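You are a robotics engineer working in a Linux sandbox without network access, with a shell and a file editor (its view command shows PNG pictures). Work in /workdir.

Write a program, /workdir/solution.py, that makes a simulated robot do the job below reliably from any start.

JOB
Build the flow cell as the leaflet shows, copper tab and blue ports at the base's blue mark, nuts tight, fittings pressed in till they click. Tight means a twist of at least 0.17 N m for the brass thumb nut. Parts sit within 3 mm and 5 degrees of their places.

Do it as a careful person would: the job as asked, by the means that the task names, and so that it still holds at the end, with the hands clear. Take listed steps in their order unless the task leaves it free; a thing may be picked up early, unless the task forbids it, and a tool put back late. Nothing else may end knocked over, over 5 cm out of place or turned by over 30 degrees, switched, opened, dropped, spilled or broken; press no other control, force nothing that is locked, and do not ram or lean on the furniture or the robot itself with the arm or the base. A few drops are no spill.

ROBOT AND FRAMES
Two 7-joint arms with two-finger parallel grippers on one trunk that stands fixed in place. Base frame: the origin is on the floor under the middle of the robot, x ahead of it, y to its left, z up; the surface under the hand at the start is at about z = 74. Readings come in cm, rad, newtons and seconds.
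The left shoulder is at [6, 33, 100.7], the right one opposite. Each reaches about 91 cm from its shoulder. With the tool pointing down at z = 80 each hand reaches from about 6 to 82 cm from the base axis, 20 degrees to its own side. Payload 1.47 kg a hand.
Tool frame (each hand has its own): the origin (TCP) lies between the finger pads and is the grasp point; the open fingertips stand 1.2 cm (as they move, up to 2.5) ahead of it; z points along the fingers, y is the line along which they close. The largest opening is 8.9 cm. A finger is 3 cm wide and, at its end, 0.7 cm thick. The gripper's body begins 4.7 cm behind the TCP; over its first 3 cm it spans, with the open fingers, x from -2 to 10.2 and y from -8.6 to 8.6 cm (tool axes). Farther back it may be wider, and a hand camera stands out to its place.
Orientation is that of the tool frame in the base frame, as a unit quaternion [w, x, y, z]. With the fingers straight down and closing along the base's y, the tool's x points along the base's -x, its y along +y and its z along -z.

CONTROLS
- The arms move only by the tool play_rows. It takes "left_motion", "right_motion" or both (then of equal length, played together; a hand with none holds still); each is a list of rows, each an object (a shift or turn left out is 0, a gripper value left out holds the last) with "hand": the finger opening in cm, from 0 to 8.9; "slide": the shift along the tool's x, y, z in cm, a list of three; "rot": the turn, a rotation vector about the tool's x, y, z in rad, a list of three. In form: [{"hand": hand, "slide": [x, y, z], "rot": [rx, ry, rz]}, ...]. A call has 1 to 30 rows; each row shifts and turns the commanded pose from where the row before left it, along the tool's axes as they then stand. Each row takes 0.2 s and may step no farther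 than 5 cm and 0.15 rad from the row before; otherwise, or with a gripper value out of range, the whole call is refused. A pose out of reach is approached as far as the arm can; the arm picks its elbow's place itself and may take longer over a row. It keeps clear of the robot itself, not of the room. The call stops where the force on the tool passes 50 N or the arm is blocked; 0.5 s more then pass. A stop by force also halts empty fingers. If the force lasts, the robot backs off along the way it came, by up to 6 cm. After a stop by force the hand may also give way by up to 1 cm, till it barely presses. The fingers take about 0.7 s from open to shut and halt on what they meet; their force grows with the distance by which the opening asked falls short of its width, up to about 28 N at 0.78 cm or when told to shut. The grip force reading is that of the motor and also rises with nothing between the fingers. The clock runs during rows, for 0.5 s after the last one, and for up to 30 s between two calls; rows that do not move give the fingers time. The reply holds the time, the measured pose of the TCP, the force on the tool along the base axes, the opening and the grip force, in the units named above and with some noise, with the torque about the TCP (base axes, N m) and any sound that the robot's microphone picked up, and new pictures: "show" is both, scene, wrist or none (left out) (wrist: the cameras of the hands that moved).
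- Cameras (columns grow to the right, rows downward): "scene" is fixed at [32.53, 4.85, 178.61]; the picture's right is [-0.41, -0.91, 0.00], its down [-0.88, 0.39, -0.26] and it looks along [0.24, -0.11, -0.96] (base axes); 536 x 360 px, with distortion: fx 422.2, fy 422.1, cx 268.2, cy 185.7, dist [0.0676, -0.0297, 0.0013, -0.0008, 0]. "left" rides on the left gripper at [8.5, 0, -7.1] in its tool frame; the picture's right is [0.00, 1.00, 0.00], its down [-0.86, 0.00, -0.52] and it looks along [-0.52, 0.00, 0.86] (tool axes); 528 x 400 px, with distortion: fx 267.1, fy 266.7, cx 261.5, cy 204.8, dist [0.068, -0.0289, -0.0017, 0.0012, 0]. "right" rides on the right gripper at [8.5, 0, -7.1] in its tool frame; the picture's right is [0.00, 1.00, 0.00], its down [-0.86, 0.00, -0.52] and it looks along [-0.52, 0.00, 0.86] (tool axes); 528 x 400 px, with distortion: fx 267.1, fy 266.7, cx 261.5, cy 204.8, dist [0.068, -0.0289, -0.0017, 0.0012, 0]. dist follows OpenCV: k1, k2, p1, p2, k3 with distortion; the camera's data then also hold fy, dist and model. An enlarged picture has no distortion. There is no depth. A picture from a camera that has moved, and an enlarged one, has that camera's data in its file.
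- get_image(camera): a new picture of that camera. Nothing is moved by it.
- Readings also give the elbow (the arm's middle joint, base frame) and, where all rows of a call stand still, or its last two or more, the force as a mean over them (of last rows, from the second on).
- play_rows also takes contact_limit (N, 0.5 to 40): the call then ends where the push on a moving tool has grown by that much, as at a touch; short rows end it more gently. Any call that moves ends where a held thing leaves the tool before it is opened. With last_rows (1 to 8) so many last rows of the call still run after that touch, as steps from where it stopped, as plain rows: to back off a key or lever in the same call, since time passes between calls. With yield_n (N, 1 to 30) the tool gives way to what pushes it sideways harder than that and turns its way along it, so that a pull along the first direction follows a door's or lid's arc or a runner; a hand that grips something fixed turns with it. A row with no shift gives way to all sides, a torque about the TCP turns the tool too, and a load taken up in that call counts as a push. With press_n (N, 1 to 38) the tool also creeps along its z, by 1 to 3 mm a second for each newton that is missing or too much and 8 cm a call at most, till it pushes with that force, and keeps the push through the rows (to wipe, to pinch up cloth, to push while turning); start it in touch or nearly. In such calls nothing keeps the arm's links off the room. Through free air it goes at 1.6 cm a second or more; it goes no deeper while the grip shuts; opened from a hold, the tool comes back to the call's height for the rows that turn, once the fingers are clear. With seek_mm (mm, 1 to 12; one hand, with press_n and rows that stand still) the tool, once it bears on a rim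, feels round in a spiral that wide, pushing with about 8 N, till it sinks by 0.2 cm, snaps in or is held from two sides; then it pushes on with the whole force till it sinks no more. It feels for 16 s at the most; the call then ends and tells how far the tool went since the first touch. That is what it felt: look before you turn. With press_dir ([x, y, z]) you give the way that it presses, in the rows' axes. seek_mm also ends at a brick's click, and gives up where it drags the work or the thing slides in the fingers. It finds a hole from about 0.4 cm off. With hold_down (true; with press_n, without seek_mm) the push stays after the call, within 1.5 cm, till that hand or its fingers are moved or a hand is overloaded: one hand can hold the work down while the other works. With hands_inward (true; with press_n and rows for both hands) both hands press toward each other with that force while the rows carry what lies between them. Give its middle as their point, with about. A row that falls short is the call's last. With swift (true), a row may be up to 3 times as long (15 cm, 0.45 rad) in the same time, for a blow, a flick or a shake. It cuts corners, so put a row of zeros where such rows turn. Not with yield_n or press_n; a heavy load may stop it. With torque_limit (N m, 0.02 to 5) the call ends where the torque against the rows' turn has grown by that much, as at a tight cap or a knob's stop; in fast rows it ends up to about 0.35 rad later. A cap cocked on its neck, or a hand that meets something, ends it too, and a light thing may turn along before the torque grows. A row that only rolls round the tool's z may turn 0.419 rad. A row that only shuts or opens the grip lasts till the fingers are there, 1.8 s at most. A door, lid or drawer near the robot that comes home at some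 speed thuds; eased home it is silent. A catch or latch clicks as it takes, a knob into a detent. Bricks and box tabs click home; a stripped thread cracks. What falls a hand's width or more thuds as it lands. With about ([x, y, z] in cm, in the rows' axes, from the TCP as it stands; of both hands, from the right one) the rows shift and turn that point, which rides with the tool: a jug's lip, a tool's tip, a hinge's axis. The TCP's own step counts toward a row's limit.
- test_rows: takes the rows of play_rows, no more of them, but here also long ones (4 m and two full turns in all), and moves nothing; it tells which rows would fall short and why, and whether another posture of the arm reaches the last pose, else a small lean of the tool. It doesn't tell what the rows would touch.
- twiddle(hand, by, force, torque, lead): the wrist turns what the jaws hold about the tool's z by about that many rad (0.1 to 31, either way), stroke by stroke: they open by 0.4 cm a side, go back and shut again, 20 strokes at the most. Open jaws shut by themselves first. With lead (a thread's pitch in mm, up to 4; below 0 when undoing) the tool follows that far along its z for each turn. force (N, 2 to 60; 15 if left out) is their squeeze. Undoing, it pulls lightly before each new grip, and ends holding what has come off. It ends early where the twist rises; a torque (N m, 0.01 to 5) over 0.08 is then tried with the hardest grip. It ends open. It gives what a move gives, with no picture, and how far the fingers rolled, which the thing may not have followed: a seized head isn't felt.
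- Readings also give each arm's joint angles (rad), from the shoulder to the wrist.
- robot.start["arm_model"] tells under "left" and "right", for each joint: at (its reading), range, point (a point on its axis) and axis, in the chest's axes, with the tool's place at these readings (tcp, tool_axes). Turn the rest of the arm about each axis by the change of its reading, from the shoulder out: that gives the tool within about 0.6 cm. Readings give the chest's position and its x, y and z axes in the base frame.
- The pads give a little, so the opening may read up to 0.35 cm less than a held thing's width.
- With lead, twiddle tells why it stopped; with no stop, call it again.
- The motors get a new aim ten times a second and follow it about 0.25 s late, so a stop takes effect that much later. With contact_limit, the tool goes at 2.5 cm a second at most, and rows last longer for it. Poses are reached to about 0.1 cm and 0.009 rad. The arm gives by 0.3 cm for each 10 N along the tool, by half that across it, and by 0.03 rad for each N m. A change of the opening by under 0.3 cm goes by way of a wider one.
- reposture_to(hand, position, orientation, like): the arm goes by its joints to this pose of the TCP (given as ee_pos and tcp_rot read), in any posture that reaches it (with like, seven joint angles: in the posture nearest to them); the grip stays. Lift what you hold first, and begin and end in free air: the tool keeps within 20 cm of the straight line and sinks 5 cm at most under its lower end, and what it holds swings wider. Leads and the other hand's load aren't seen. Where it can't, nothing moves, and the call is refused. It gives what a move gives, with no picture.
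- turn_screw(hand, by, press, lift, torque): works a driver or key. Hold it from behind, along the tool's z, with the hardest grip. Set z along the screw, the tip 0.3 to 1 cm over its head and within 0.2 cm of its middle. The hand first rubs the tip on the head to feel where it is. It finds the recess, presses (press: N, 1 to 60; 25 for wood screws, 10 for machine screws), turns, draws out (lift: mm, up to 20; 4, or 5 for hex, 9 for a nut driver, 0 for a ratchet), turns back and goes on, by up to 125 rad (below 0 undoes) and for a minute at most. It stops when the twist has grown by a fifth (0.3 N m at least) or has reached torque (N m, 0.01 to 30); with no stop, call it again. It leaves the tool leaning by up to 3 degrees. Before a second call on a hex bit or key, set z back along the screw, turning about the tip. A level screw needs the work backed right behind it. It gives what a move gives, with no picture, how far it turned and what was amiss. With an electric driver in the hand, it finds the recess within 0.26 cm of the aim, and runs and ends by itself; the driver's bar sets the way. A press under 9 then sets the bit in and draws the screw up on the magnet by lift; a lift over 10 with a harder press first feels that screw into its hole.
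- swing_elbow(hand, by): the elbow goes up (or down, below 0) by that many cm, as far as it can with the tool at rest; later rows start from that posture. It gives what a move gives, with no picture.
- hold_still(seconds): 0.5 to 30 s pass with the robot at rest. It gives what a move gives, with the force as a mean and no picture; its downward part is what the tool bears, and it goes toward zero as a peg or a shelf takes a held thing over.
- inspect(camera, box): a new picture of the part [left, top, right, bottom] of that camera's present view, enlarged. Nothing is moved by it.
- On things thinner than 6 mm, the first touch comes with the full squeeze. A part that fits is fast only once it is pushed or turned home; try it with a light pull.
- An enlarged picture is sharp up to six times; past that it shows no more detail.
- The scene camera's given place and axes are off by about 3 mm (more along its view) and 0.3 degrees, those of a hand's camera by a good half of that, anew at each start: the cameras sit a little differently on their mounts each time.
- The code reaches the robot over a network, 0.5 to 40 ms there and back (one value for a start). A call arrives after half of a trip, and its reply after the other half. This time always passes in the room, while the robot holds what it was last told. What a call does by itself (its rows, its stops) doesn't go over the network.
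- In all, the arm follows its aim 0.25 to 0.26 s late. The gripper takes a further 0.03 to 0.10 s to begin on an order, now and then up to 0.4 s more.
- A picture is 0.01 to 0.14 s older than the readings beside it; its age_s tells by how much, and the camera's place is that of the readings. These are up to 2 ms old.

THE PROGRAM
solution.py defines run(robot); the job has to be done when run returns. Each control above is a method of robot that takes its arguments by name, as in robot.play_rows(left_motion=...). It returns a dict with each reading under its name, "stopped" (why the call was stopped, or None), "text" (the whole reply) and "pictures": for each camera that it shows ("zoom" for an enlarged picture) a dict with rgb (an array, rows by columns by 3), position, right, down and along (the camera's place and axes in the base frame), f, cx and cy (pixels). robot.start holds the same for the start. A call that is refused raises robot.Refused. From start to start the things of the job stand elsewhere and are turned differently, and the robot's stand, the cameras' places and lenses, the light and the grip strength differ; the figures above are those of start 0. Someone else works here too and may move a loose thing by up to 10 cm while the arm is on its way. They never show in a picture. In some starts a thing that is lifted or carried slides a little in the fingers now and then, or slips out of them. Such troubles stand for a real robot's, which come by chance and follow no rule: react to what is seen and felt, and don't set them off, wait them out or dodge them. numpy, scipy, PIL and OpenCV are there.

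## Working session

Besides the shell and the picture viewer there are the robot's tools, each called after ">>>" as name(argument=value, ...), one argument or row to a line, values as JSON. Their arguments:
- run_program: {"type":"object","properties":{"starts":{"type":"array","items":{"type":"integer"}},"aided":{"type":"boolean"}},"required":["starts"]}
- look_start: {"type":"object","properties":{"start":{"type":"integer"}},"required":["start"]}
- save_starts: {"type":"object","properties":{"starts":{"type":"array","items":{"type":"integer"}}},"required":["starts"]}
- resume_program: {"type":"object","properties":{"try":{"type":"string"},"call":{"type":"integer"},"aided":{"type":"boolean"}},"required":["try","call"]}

Start 0 reads:
t: 0.0
left_ee_pos: [42.7, 17.85, 107.19]
left_tcp_rot: [0.0, 0.0, 1.0, 0.0]
left_wrist_force: [-0.2, -0.3, -0.1]
left_ft_torque: [-0.04, 0.03, 0.05]
left_width: 8.86
left_grip_force: 0.0
left_joint angles: [0.681, -0.286, -0.246, 2.026, -0.07, 1.395, -2.684]
left_elbow: [4.14, 36.35, 130.27]
right_ee_pos: [39.83, -23.57, 105.57]
right_tcp_rot: [0.0, 0.0, 1.0, 0.0]
right_wrist_force: [-0.1, 0.3, -0.2]
right_ft_torque: [-0.01, 0.0, 0.01]
right_width: 8.91
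right_grip_force: 0.0
right_joint angles: [0.787, -0.483, -0.408, 2.203, -0.188, 1.391, -2.686]
right_elbow: [0.67, -41.21, 129.02]
chest position: [0.0, -0.01, 100.69]
chest axes: [[1.0, 0.0004, 0.0], [-0.0004, 1.0, 0.0], [0.0, 0.0, 1.0]]
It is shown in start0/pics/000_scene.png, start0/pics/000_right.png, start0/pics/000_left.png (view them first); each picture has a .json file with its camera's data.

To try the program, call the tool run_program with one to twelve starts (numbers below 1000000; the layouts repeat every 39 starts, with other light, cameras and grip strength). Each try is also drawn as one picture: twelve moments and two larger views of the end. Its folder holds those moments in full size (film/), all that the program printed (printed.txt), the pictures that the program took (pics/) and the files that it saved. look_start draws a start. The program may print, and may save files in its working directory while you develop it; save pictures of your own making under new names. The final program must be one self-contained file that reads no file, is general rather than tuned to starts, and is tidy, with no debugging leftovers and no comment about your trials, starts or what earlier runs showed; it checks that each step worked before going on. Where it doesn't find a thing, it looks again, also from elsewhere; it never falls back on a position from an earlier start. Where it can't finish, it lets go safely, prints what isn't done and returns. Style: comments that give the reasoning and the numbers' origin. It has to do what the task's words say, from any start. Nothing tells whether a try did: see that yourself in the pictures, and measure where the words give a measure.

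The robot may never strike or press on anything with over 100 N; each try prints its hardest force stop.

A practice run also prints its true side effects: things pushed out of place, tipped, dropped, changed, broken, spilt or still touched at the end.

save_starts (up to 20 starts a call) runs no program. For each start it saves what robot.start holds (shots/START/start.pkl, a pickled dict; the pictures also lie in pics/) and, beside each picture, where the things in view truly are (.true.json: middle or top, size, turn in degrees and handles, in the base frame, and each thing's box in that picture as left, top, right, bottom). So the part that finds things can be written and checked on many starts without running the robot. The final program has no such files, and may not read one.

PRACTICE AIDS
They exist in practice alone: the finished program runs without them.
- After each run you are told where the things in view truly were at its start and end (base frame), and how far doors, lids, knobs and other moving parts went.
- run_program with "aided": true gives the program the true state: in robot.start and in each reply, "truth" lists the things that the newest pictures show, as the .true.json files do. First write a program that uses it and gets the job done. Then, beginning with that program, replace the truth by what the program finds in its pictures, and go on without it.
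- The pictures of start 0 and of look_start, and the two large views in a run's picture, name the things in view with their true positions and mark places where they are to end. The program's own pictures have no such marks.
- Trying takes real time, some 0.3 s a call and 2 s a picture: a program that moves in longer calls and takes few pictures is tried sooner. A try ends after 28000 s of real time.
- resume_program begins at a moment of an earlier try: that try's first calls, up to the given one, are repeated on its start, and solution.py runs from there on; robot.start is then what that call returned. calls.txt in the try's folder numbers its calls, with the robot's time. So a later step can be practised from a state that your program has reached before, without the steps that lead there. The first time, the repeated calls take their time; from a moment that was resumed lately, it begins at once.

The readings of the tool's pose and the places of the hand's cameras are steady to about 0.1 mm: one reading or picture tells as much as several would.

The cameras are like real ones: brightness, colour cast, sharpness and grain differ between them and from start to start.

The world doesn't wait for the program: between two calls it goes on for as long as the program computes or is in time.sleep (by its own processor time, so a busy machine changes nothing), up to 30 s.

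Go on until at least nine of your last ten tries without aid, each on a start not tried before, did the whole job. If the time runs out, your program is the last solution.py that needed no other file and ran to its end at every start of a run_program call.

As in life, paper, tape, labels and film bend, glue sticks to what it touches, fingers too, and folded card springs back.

```bash
cd /workdir; ls -laR . | head -50; cat start0/pics/*.json
```

```text
.:
total 16
drwxr-xr-x  4 agent agent 4096 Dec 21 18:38 .
drwxr-xr-x 22 root  root  4096 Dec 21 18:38 ..
drwxr-xr-x  2 agent agent 4096 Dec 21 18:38 pics
drwxr-xr-x  3 agent agent 4096 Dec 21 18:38 start0

./pics:
total 8
drwxr-xr-x 2 agent agent 4096 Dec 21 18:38 .
drwxr-xr-x 4 agent agent 4096 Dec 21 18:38 ..

./start0:
total 12
drwxr-xr-x 3 agent agent 4096 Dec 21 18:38 .
drwxr-xr-x 4 agent agent 4096 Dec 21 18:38 ..
drwxr-xr-x 2 agent agent 4096 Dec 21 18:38 pics

./start0/pics:
total 868
drwxr-xr-x 2 agent agent   4096 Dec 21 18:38 .
drwxr-xr-x 3 agent agent   4096 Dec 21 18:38 ..
-rw-r--r-- 1 agent agent    271 Jan  1  1970 000_left.json
-rw-r--r-- 1 agent agent 295139 Jan  1  1970 000_left.png
-rw-r--r-- 1 agent agent    271 Jan  1  1970 000_right.json
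-rw-r--r-- 1 agent agent 284065 Jan  1  1970 000_right.png
-rw-r--r-- 1 agent agent    274 Jan  1  1970 000_scene.json
-rw-r--r-- 1 agent agent 279480 Jan  1  1970 000_scene.png
{"position": [34.12, 17.85, 114.24], "right": [-0.0023, 1.0, 0.0002], "down": [0.8563, 0.0018, 0.5165], "along": [0.5165, 0.0014, -0.8563], "f": 267.1, "cx": 261.5, "cy": 204.8, "fy": 266.7, "dist": [0.068, -0.0289, -0.0017, 0.0012, 0], "model": "radial", "age_s": 0.109}{"position": [31.29, -23.59, 112.7], "right": [-0.0023, 1.0, 0.0001], "down": [0.8561, 0.0018, 0.5168], "along": [0.5168, 0.0013, -0.8561], "f": 267.1, "cx": 261.5, "cy": 204.8, "fy": 266.7, "dist": [0.068, -0.0289, -0.0017, 0.0012, 0], "model": "radial", "age_s": 0.124}{"position": [32.53, 4.85, 178.61], "right": [-0.4056, -0.9141, 0.0], "down": [-0.8821, 0.3914, -0.2621], "along": [0.2396, -0.1063, -0.965], "f": 422.2, "cx": 268.2, "cy": 185.7, "fy": 422.1, "dist": [0.0676, -0.0297, 0.0013, -0.0008, 0], "model": "radial", "age_s": 0.118}
```

View /workdir/start0/pics/000_scene.png

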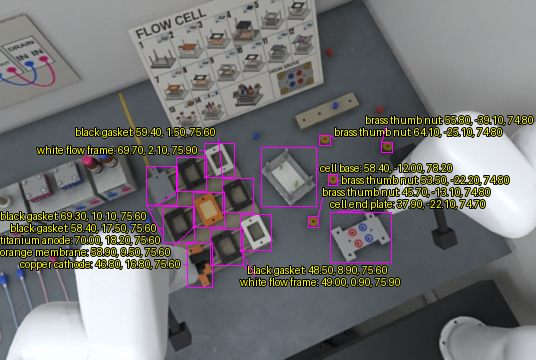

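View /workdir/start0/pics/000_right.png

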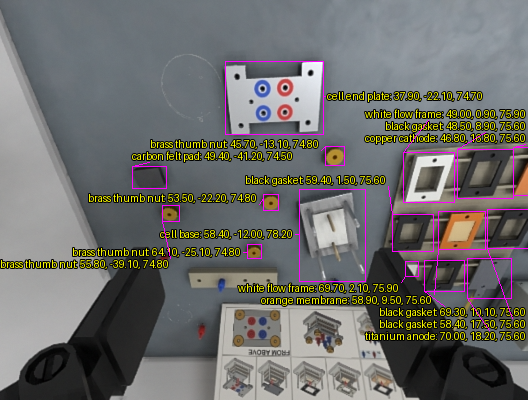

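View /workdir/start0/pics/000_left.png

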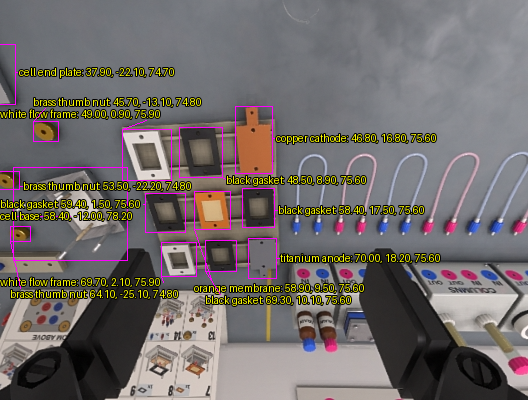

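>>> save_starts(
  starts=[0,1,2,3,4,5,6,7,8,9,10,11,12,13,14,15,16,17,18,19],
)

```text
shots/0: start.pkl, pics/000_scene.true.json, pics/000_right.true.json, pics/000_left.true.json
shots/1: start.pkl, pics/000_scene.true.json, pics/000_right.true.json, pics/000_left.true.json
shots/2: start.pkl, pics/000_scene.true.json, pics/000_right.true.json, pics/000_left.true.json
shots/3: start.pkl, pics/000_scene.true.json, pics/000_right.true.json, pics/000_left.true.json
shots/4: start.pkl, pics/000_scene.true.json, pics/000_right.true.json, pics/000_left.true.json
shots/5: start.pkl, pics/000_scene.true.json, pics/000_right.true.json, pics/000_left.true.json
shots/6: start.pkl, pics/000_scene.true.json, pics/000_right.true.json, pics/000_left.true.json
shots/7: start.pkl, pics/000_scene.true.json, pics/000_right.true.json, pics/000_left.true.json
shots/8: start.pkl, pics/000_scene.true.json, pics/000_right.true.json, pics/000_left.true.json
shots/9: start.pkl, pics/000_scene.true.json, pics/000_right.true.json, pics/000_left.true.json
shots/10: start.pkl, pics/000_scene.true.json, pics/000_right.true.json, pics/000_left.true.json
shots/11: start.pkl, pics/000_scene.true.json, pics/000_right.true.json, pics/000_left.true.json
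shots/12: start.pkl, pics/000_scene.true.json, pics/000_right.true.json, pics/000_left.true.json
shots/13: start.pkl, pics/000_scene.true.json, pics/000_right.true.json, pics/000_left.true.json
shots/14: start.pkl, pics/000_scene.true.json, pics/000_right.true.json, pics/000_left.true.json
shots/15: start.pkl, pics/000_scene.true.json, pics/000_right.true.json, pics/000_left.true.json
shots/16: start.pkl, pics/000_scene.true.json, pics/000_right.true.json, pics/000_left.true.json
shots/17: start.pkl, pics/000_scene.true.json, pics/000_right.true.json, pics/000_left.true.json
shots/18: start.pkl, pics/000_scene.true.json, pics/000_right.true.json, pics/000_left.true.json
shots/19: start.pkl, pics/000_scene.true.json, pics/000_right.true.json, pics/000_left.true.json
```

>>> look_start(
  start=1,
)

```text
t: 0.0
left_ee_pos: [45.21, 9.96, 99.66]
left_tcp_rot: [0.0, 0.0, 1.0, 0.0]
left_wrist_force: [0.0, -0.1, -0.2]
left_ft_torque: [0.0, -0.01, 0.01]
left_width: 8.88
left_grip_force: 0.0
left_joint angles: [0.476, -0.068, 0.054, 2.03, 0.003, 1.178, -2.613]
left_elbow: [8.59, 31.21, 130.31]
right_ee_pos: [34.72, -18.11, 99.76]
right_tcp_rot: [0.0, 0.0, 1.0, 0.0]
right_wrist_force: [-0.1, 0.2, 0.0]
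right_ft_torque: [0.0, -0.04, 0.01]
right_width: 8.86
right_grip_force: 0.0
right_joint angles: [0.349, -0.527, 0.108, 2.438, 0.058, 1.229, -2.719]
right_elbow: [-3.92, -35.98, 128.68]
chest position: [-0.01, -0.0, 100.7]
chest axes: [[1.0, 0.0004, 0.0], [-0.0004, 1.0, 0.0], [0.0, 0.0, 1.0]]
pictures: runs/002_start1/pics/000_scene.png, runs/002_start1/pics/000_right.png, runs/002_start1/pics/000_left.png
```

```bash
cd /workdir; ls -R shots/0 runs; cat shots/0/pics/000_scene.true.json; echo; cat shots/0/pics/000_right.true.json; python -c "
import pickle
d=pickle.load(open('shots/0/start.pkl','rb'))
for k,v in d.items():
    if k=='pictures':
        for c,p in v.items(): print(c,{a:(b.shape if a=='rgb' else b) for a,b in p.items()})
    else: print(k,v)
"; nproc; free -g; python --version; pip list 2>/dev/null
```

```text
runs:
002_start1

runs/002_start1:
pics

runs/002_start1/pics:
000_left.json
000_left.png
000_right.json
000_right.png
000_scene.json
000_scene.png

shots/0:
pics
start.pkl

shots/0/pics:
000_left.json
000_left.png
000_left.true.json
000_right.json
000_right.png
000_right.true.json
000_scene.json
000_scene.png
000_scene.true.json
{"time_s": 0.0, "things": [{"name": "cell base", "centre": [58.4, -12.0, 78.2], "size": [12.0, 8.4, 8.3], "yaw": 15.0, "tilt": 0, "foot_top_z": [74.0, 82.3], "box": [261, 147, 316, 206]}, {"name": "copper cathode", "centre": [46.8, 16.8, 75.6], "size": [9.8, 5.0, 0.3], "yaw": -177.0, "tilt": 0, "foot_top_z": [75.5, 75.8], "box": [187, 243, 212, 287]}, {"name": "black gasket", "centre": [48.5, 8.9, 75.6], "size": [7.4, 5.0, 0.3], "yaw": -177.0, "tilt": 0, "foot_top_z": [75.5, 75.8], "box": [210, 229, 243, 265]}, {"name": "white flow frame", "centre": [69.7, 2.1, 75.9], "size": [7.4, 5.0, 0.8], "yaw": 3.0, "tilt": 0, "foot_top_z":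 [75.5, 76.3], "box": [204, 143, 234, 177]}, {"name": "black gasket", "centre": [59.4, 1.5, 75.6], "size": [7.4, 5.0, 0.3], "yaw": 3.0, "tilt": 0, "foot_top_z": [75.5, 75.8], "box": [222, 178, 253, 212]}, {"name": "orange membrane", "centre": [58.9, 9.5, 75.6], "size": [7.4, 5.0, 0.3], "yaw": 3.0, "tilt": 0, "foot_top_z": [75.5, 75.8], "box": [193, 192, 224, 227]}, {"name": "black gasket", "centre": [69.3, 10.1, 75.6], "size": [7.4, 5.0, 0.3], "yaw": 3.0, "tilt": 0, "foot_top_z": [75.5, 75.8], "box": [176, 157, 206, 191]}, {"name": "white flow frame", "centre": [49.0, 0.9, 75.9], "size": [7.4, 5.0, 0.8], "yaw": -177.0, "tilt": 0, "foot_top_z": [75.5, 76.3], "box": [240, 214, 271, 250]}, {"name": "black gasket", "centre": [58.4, 17.5, 75.6], "size": [7.4, 5.0, 0.3], "yaw": 3.0, "tilt": 0, "foot_top_z": [75.5, 75.8], "box": [163, 206, 194, 242]}, {"name": "titanium anode", "centre": [70.0, 18.2, 75.6], "size": [9.8, 5.0, 0.3], "yaw": 3.0, "tilt": 0, "foot_top_z": [75.5, 75.8], "box": [146, 166, 177, 205]}, {"name": "carbon felt pad", "centre": [49.4, -41.2, 74.5], "size": [4.0, 3.0, 1.0], "yaw": -83.0, "tilt": 0, "foot_top_z": [74.0, 75.0]}, {"name": "cell end plate", "centre": [37.9, -22.1, 74.7], "size": [12.0, 8.4, 1.4], "yaw": 92.0, "tilt": 0, "foot_top_z": [74.0, 75.4], "box": [330, 212, 391, 262]}, {"name": "brass thumb nut", "centre": [45.7, -13.1, 74.8], "size": [2.5, 2.5, 1.6], "yaw": 9.0, "tilt": 0, "foot_top_z": [74.0, 75.6], "box": [308, 216, 318, 227]}, {"name": "brass thumb nut", "centre": [53.5, -22.2, 74.8], "size": [2.5, 2.5, 1.6], "yaw": 69.0, "tilt": 0, "foot_top_z": [74.0, 75.6], "box": [328, 174, 337, 185]}, {"name": "brass thumb nut", "centre": [64.1, -25.1, 74.8], "size": [2.5, 2.5, 1.6], "yaw": 36.0, "tilt": 0, "foot_top_z": [74.0, 75.6], "box": [319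, 135, 330, 145]}, {"name": "brass thumb nut", "centre": [55.8, -39.1, 74.8], "size": [2.5, 2.5, 1.6], "yaw": 66.0, "tilt": 0, "foot_top_z": [74.0, 75.6], "box": [381, 142, 392, 152]}]}
{"time_s": 0.0, "things": [{"name": "cell base", "centre": [58.4, -12.0, 78.2], "size": [12.0, 8.4, 8.3], "yaw": 15.0, "tilt": 0, "foot_top_z": [74.0, 82.3], "box": [299, 189, 365, 281]}, {"name": "copper cathode", "centre": [46.8, 16.8, 75.6], "size": [9.8, 5.0, 0.3], "yaw": -177.0, "tilt": 0, "foot_top_z": [75.5, 75.8], "box": [513, 147, 537, 195]}, {"name": "black gasket", "centre": [48.5, 8.9, 75.6], "size": [7.4, 5.0, 0.3], "yaw": -177.0, "tilt": 0, "foot_top_z": [75.5, 75.8], "box": [457, 149, 513, 198]}, {"name": "white flow frame", "centre": [69.7, 2.1, 75.9], "size": [7.4, 5.0, 0.8], "yaw": 3.0, "tilt": 0, "foot_top_z": [75.5, 76.3], "box": [405, 261, 418, 276]}, {"name": "black gasket", "centre": [59.4, 1.5, 75.6], "size": [7.4, 5.0, 0.3], "yaw": 3.0, "tilt": 0, "foot_top_z": [75.5, 75.8], "box": [392, 214, 433, 251]}, {"name": "orange membrane", "centre": [58.9, 9.5, 75.6], "size": [7.4, 5.0, 0.3], "yaw": 3.0, "tilt": 0, "foot_top_z": [75.5, 75.8], "box": [438, 211, 485, 249]}, {"name": "black gasket", "centre": [69.3, 10.1, 75.6], "size": [7.4, 5.0, 0.3], "yaw": 3.0, "tilt": 0, "foot_top_z": [75.5, 75.8], "box": [424, 260, 464, 291]}, {"name": "white flow frame", "centre": [49.0, 0.9, 75.9], "size": [7.4, 5.0, 0.8], "yaw": -177.0, "tilt": 0, "foot_top_z": [75.5, 76.3], "box": [403, 152, 454, 202]}, {"name": "black gasket", "centre": [58.4, 17.5, 75.6], "size": [7.4, 5.0, 0.3], "yaw": 3.0, "tilt": 0, "foot_top_z": [75.5, 75.8], "box": [487, 209, 537, 248]}, {"name": "titanium anode", "centre": [70.0, 18.2, 75.6], "size": [9.8, 5.0, 0.3], "yaw": 3.0, "tilt": 0, "foot_top_z": [75.5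, 75.8], "box": [467, 258, 511, 298]}, {"name": "carbon felt pad", "centre": [49.4, -41.2, 74.5], "size": [4.0, 3.0, 1.0], "yaw": -83.0, "tilt": 0, "foot_top_z": [74.0, 75.0], "box": [132, 166, 166, 188]}, {"name": "cell end plate", "centre": [37.9, -22.1, 74.7], "size": [12.0, 8.4, 1.4], "yaw": 92.0, "tilt": 0, "foot_top_z": [74.0, 75.4], "box": [225, 61, 323, 134]}, {"name": "brass thumb nut", "centre": [45.7, -13.1, 74.8], "size": [2.5, 2.5, 1.6], "yaw": 9.0, "tilt": 0, "foot_top_z": [74.0, 75.6], "box": [325, 146, 344, 165]}, {"name": "brass thumb nut", "centre": [53.5, -22.2, 74.8], "size": [2.5, 2.5, 1.6], "yaw": 69.0, "tilt": 0, "foot_top_z": [74.0, 75.6], "box": [263, 194, 278, 210]}, {"name": "brass thumb nut", "centre": [64.1, -25.1, 74.8], "size": [2.5, 2.5, 1.6], "yaw": 36.0, "tilt": 0, "foot_top_z": [74.0, 75.6], "box": [247, 244, 261, 258]}, {"name": "brass thumb nut", "centre": [55.8, -39.1, 74.8], "size": [2.5, 2.5, 1.6], "yaw": 66.0, "tilt": 0, "foot_top_z": [74.0, 75.6], "box": [162, 205, 179, 221]}]}stopped None
text t: 0.0
left_ee_pos: [42.7, 17.85, 107.19]
left_tcp_rot: [0.0, 0.0, 1.0, 0.0]
left_wrist_force: [-0.2, -0.3, -0.1]
left_ft_torque: [-0.04, 0.03, 0.05]
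left_width: 8.86
left_grip_force: 0.0
left_joint angles: [0.681, -0.286, -0.246, 2.026, -0.07, 1.395, -2.684]
left_elbow: [4.14, 36.35, 130.27]
right_ee_pos: [39.83, -23.57, 105.57]
right_tcp_rot: [0.0, 0.0, 1.0, 0.0]
right_wrist_force: [-0.1, 0.3, -0.2]
right_ft_torque: [-0.01, 0.0, 0.01]
right_width: 8.91
right_grip_force: 0.0
right_joint angles: [0.787, -0.483, -0.408, 2.203, -0.188, 1.391, -2.686]
right_elbow: [0.67, -41.21, 129.02]
chest position: [0.0, -0.01, 100.69]
chest axes: [[1.0, 0.0004, 0.0], [-0.0004, 1.0, 0.0], [0.0, 0.0, 1.0]]
t 0.0
left_ee_pos [42.7, 17.85, 107.19]
left_tcp_rot [0.0, 0.0, 1.0, 0.0]
left_wrist_force [-0.2, -0.3, -0.1]
left_ft_torque [-0.04, 0.03, 0.05]
left_width 8.86
left_grip_force 0.0
left_joint angles [0.681, -0.286, -0.246, 2.026, -0.07, 1.395, -2.684]
left_elbow [4.14, 36.35, 130.27]
right_ee_pos [39.83, -23.57, 105.57]
right_tcp_rot [0.0, 0.0, 1.0, 0.0]
right_wrist_force [-0.1, 0.3, -0.2]
right_ft_torque [-0.01, 0.0, 0.01]
right_width 8.91
right_grip_force 0.0
right_joint angles [0.787, -0.483, -0.408, 2.203, -0.188, 1.391, -2.686]
right_elbow [0.67, -41.21, 129.02]
chest position [0.0, -0.01, 100.69]
chest axes [[1.0, 0.0004, 0.0], [-0.0004, 1.0, 0.0], [0.0, 0.0, 1.0]]
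scene {'position': array([ 32.53,   4.85, 178.61]), 'right': array([-0.4056, -0.9141,  0.    ]), 'down': array([-0.8821,  0.3914, -0.2621]), 'along': array([ 0.2396, -0.1063, -0.965 ]), 'f': 422.2, 'cx': 268.2, 'cy': 185.7, 'fy': 422.1, 'dist': array([ 0.0676, -0.0297,  0.0013, -0.0008,  0.    ]), 'model': 'radial', 'age_s': 0.118, 'rgb': (360, 536, 3)}
right {'position': array([ 31.29, -23.59, 112.7 ]), 'right': array([-2.3e-03,  1.0e+00,  1.0e-04]), 'down': array([0.8561, 0.0018, 0.5168]), 'along': array([ 0.5168,  0.0013, -0.8561]), 'f': 267.1, 'cx': 261.5, 'cy': 204.8, 'fy': 266.7, 'dist': array([ 0.068 , -0.0289, -0.0017,  0.0012,  0.    ]), 'model': 'radial', 'age_s': 0.124, 'rgb': (400, 528, 3)}
left {'position': array([ 34.12,  17.85, 114.24]), 'right': array([-2.3e-03,  1.0e+00,  2.0e-04]), 'down': array([0.8563, 0.0018, 0.5165]), 'along': array([ 0.5165,  0.0014, -0.8563]), 'f': 267.1, 'cx': 261.5, 'cy': 204.8, 'fy': 266.7, 'dist': array([ 0.068 , -0.0289, -0.0017,  0.0012,  0.    ]), 'model': 'radial', 'age_s': 0.109, 'rgb': (400, 528, 3)}
arm_model {'left': {'at': [0.6805, -0.28693, -0.24644, 2.02563, -0.07016, 1.39539, -2.68501], 'range': [[-3.05433, 3.05433], [-2.02458, 2.05949], [-3.05433, 3.05433], [-0.05236, 3.15905], [-3.05433, 3.05433], [-1.65806, 3.10669], [-3.05433, 3.05433]], 'point': [[6.0, 33.0, 0.0], [6.0, 33.0, 0.0], [-0.45, 38.22, 28.1], [4.15, 36.14, 29.54], [35.88, 21.18, 31.17], [35.88, 21.18, 31.17], [42.71, 17.84, 21.47]], 'axis': [[0.0, 0.0, -1.0], [0.6291, 0.7773, 0.0], [0.22, -0.1781, -0.9591], [0.4283, 0.901, -0.069], [-0.884, 0.4336, 0.1747], [0.4404, 0.8978, 0.0], [0.0001, 0.0, 1.0]], 'slides': [False, False, False, False, False, False, False], 'tcp': [42.7, 17.84, 6.49], 'tool_axes': [[-1.0, -0.0005, 0.0001], [-0.0005, 1.0, 0.0], [-0.0001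, 0.0, -1.0]]}, 'right': {'at': [0.78767, -0.48276, -0.40753, 2.20243, -0.18815, 1.39068, -2.68554], 'range': [[-3.05433, 3.05433], [-2.02458, 2.05949], [-3.05433, 3.05433], [-0.05236, 3.15905], [-3.05433, 3.05433], [-1.65806, 3.10669], [-3.05433, 3.05433]], 'point': [[6.0, -33.0, 0.0], [6.0, -33.0, 0.0], [-3.6, -42.64, 25.95], [0.89, -41.08, 28.19], [33.0, -26.93, 29.54], [33.0, -26.93, 29.54], [39.82, -23.58, 19.85]], 'axis': [[0.0, 0.0, 1.0], [-0.7087, 0.7055, 0.0], [-0.3275, -0.329, 0.8857], [-0.4029, 0.8965, 0.184], [0.8831, 0.4337, -0.1791], [-0.4408, 0.8976, 0.0], [0.0, 0.0, -1.0]], 'slides': [False, False, False, False, False, False, False], 'tcp': [39.82, -23.58, 4.87], 'tool_axes': [[-1.0, -0.0005, 0.0], [-0.0005, 1.0, 0.0], [0.0, 0.0, -1.0]]}}
2
               total        used        free      shared  buff/cache   available
Mem:               3           0           3           0           0           3
Swap:              0           0           0
Python 3.13.15
```

View /workdir/runs/002_start1/pics/000_scene.png

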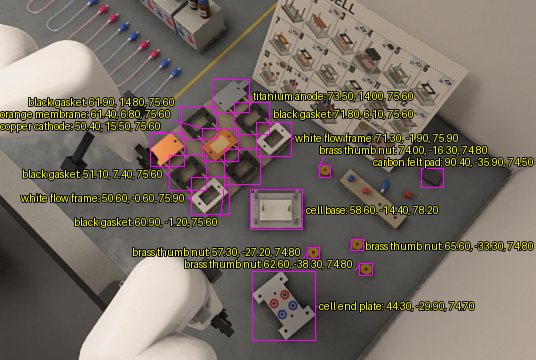

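```bash
cd /workdir; cat > solution.py <<'E'
import numpy as np
def run(robot):
    for box in ([125,0,235,70],[215,0,325,70],[140,50,250,125],[225,35,335,110],[120,0,330,140],[255,140,325,210],[290,85,400,160],[325,205,400,265],[140,135,280,290]):
        r=robot.inspect(camera='scene',box=box)
        p=r['pictures']['zoom']
        print(box,p['rgb'].shape,{k:v for k,v in p.items() if k!='rgb'})
    for box in ([290,185,375,285],[215,55,330,140],[180,260,290,345],[215,295,400,400],[120,160,200,230]):
        r=robot.inspect(camera='right',box=box)
        p=r['pictures']['zoom']
        print(box,p['rgb'].shape,{k:v for k,v in p.items() if k!='rgb'})
    print(r['text'])
    print(r.keys())
E
```

```text
(no output)
```

>>> run_program(
  starts=[0],
  aided=true,
)

```text
start 0: the program ran to its end; ended at 0 s after 14 calls; force stops 0; side effects: none; picture: runs/003_start0/film.png
truly, at the start (base frame, cm): cell base middle [58.4, -12.0, 78.2], turned 15.0 degrees; copper cathode middle [46.8, 16.8, 75.6], turned -177.0 degrees; black gasket middle [48.5, 8.9, 75.6], turned -177.0 degrees; white flow frame middle [69.7, 2.1, 75.9], turned 3.0 degrees; black gasket middle [59.4, 1.5, 75.6], turned 3.0 degrees; orange membrane middle [58.9, 9.5, 75.6], turned 3.0 degrees; black gasket middle [69.3, 10.1, 75.6], turned 3.0 degrees; white flow frame middle [49.0, 0.9, 75.9], turned -177.0 degrees; black gasket middle [58.4, 17.5, 75.6], turned 3.0 degrees; titanium anode middle [70.0, 18.2, 75.6], turned 3.0 degrees; carbon felt pad middle [49.4, -41.2, 74.5], turned -83.0 degrees; cell end plate middle [37.9, -22.1, 74.7], turned 92.0 degrees; brass thumb nut middle [45.7, -13.1, 74.8], turned 9.0 degrees; brass thumb nut middle [53.5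, -22.2, 74.8], turned 69.0 degrees; brass thumb nut middle [64.1, -25.1, 74.8], turned 36.0 degrees; brass thumb nut middle [55.8, -39.1, 74.8], turned 66.0 degrees
truly, at the end (base frame, cm): cell base middle [58.4, -12.0, 78.2], turned 15.0 degrees; copper cathode middle [46.8, 16.8, 75.6], turned -177.0 degrees; black gasket middle [48.5, 8.9, 75.6], turned -177.0 degrees; white flow frame middle [69.7, 2.1, 75.9], turned 3.0 degrees; black gasket middle [59.4, 1.5, 75.6], turned 3.0 degrees; orange membrane middle [58.9, 9.5, 75.6], turned 3.0 degrees; black gasket middle [69.3, 10.1, 75.6], turned 3.0 degrees; white flow frame middle [49.0, 0.9, 75.9], turned -177.0 degrees; black gasket middle [58.4, 17.5, 75.6], turned 3.0 degrees; titanium anode middle [70.0, 18.2, 75.6], turned 3.0 degrees; carbon felt pad middle [49.4, -41.2, 74.5], turned -83.0 degrees; cell end plate middle [37.9, -22.1, 74.7], turned 92.0 degrees; brass thumb nut middle [45.7, -13.1, 74.8], turned 9.0 degrees; brass thumb nut middle [53.5, -22.2, 74.8], turned 69.0 degrees; brass thumb nut middle [64.1, -25.1, 74.8], turned 36.0 degrees; brass thumb nut middle [55.8, -39.1, 74.8], turned 66.0 degrees
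 4.85, 178.61]), 'right': array([-0.4056, -0.9141,  0.    ]), 'down': array([-0.8821,  0.3914, -0.2621]), 'along': array([ 0.2396, -0.1063, -0.965 ]), 'f': 2156.6, 'cx': 156.5, 'cy': 233.2, 'age_s': 0.122}
[290, 85, 400, 160] (357, 536, 3) {'position': array([ 32.53,   4.85, 178.61]), 'right': array([-0.4056, -0.9141,  0.    ]), 'down': array([-0.8821,  0.3914, -0.2621]), 'along': array([ 0.2396, -0.1063, -0.965 ]), 'f': 2016.7, 'cx': -97.1, 'cy': 479.5, 'age_s': 0.108}
[325, 205, 400, 265] (357, 536, 3) {'position': array([ 32.53,   4.85, 178.61]), 'right': array([-0.4056, -0.9141,  0.    ]), 'down': array([-0.8821,  0.3914, -0.2621]), 'along': array([ 0.2396, -0.1063, -0.965 ]), 'f': 2521.5, 'cx': -292.4, 'cy': -114.6, 'age_s': 0.095}
[140, 135, 280, 290] (357, 536, 3) {'position': array([ 32.53,   4.85, 178.61]), 'right': array([-0.4056, -0.9141,  0.    ]), 'down': array([-0.8821,  0.3914, -0.2621]), 'along': array([ 0.2396, -0.1063, -0.965 ]), 'f': 976.6, 'cx': 401.6, 'cy': 117.1, 'age_s': 0.115}
[290, 185, 375, 285] (399, 528, 3) {'position': array([ 31.27, -23.61, 112.71]), 'right': array([-2.2e-03,  1.0e+00, -2.0e-04]), 'down': array([0.856 , 0.0019, 0.517 ]), 'along': array([ 0.517,  0.001, -0.856]), 'f': 1069.5, 'cx': -17.0, 'cy': 79.3, 'age_s': 0.119}
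[215, 55, 330, 140] (399, 528, 3) {'position': array([ 31.27, -23.61, 112.71]), 'right': array([-2.2e-03,  1.0e+00, -1.0e-04]), 'down': array([0.856 , 0.0019, 0.517 ]), 'along': array([ 0.517,  0.001, -0.856]), 'f': 1235.7, 'cx': 213.9, 'cy': 688.0, 'age_s': 0.106}
[180, 260, 290, 345] (399, 528, 3) {'position': array([ 31.27, -23.61, 112.71]), 'right': array([-2.2e-03,  1.0e+00, -1.0e-04]), 'down': array([0.856 , 0.0019, 0.517 ]), 'along': array([ 0.517,  0.001, -0.856]), 'f': 1277.0, 'cx': 389.7, 'cy': -262.9, 'age_s': 0.102}
[215, 295, 400, 400] (399, 528, 3) {'position': array([ 31.27, -23.61, 112.71]), 'right': array([-2.2e-03,  1.0e+00, -1.0e-04]), 'down': array([0.856 , 0.0018, 0.517 ]), 'along': array([ 0.517 ,  0.0011, -0.856 ]), 'f': 776.3, 'cx': 134.2, 'cy': -181.8, 'age_s': 0.122}
[120, 160, 200, 230] (399, 528, 3) {'position': array([ 31.27, -23.61, 112.71]), 'right': array([-0.0021,  1.    ,  0.    ]), 'down': array([0.856 , 0.0018, 0.517 ]), 'along': array([ 0.517 ,  0.0011, -0.856 ]), 'f': 1529.4, 'cx': 838.3, 'cy': 255.1, 'age_s': 0.109}
5.73 times; it has an f, cx and cy of its own
dict_keys(['stopped', 'text', '5.73 times; it has an f, cx and cy of its own', 'truth', 'pictures'])
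```

```bash
cd /workdir; ls runs/003_start0 runs/003_start0/*; cat runs/003_start0/calls.txt; python -c "
from PIL import Image
import glob
fs=sorted(glob.glob('runs/003_start0/pics/*zoom*.png'))
print(fs)
def sheet(fs,name,n=2):
    ims=[Image.open(f) for f in fs]
    W=max(i.width for i in ims);H=max(i.height for i in ims)
    s=Image.new('RGB',(W*n,H*((len(ims)+n-1)//n)))
    for k,i in enumerate(ims): s.paste(i,((k%n)*W,(k//n)*H))
    s.save(name)
sheet(fs[:4],'pics/a.png');sheet(fs[4:9],'pics/b.png');sheet(fs[9:],'pics/c.png')
"
```

```text
runs/003_start0/calls.txt
runs/003_start0/film.png
runs/003_start0/printed.txt
runs/003_start0/solution.py

runs/003_start0:
calls.txt
film
film.png
pics
printed.txt
solution.py

runs/003_start0/film:
00_0s.png
01_0s.png
02_0s.png
03_0s.png
04_0s.png
05_0s.png
06_0s.png
07_0s.png
08_0s.png
09_0s.png
10_0s.png
11_0s.png

runs/003_start0/pics:
000_left.json
000_left.png
000_right.json
000_right.png
000_scene.json
000_scene.png
001_zoom.json
001_zoom.png
002_zoom.json
002_zoom.png
003_zoom.json
003_zoom.png
004_zoom.json
004_zoom.png
005_zoom.json
005_zoom.png
006_zoom.json
006_zoom.png
007_zoom.json
007_zoom.png
008_zoom.json
008_zoom.png
009_zoom.json
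009_zoom.png
010_zoom.json
010_zoom.png
011_zoom.json
011_zoom.png
012_zoom.json
012_zoom.png
013_zoom.json
013_zoom.png
014_zoom.json
014_zoom.png
1 0.1 s inspect
2 0.1 s inspect
3 0.1 s inspect
4 0.1 s inspect
5 0.1 s inspect
6 0.2 s inspect
7 0.2 s inspect
8 0.2 s inspect
9 0.2 s inspect
10 0.3 s inspect
11 0.3 s inspect
12 0.3 s inspect
13 0.3 s inspect
14 0.3 s inspect
['runs/003_start0/pics/001_zoom.png', 'runs/003_start0/pics/002_zoom.png', 'runs/003_start0/pics/003_zoom.png', 'runs/003_start0/pics/004_zoom.png', 'runs/003_start0/pics/005_zoom.png', 'runs/003_start0/pics/006_zoom.png', 'runs/003_start0/pics/007_zoom.png', 'runs/003_start0/pics/008_zoom.png', 'runs/003_start0/pics/009_zoom.png', 'runs/003_start0/pics/010_zoom.png', 'runs/003_start0/pics/011_zoom.png', 'runs/003_start0/pics/012_zoom.png', 'runs/003_start0/pics/013_zoom.png', 'runs/003_start0/pics/014_zoom.png']
```

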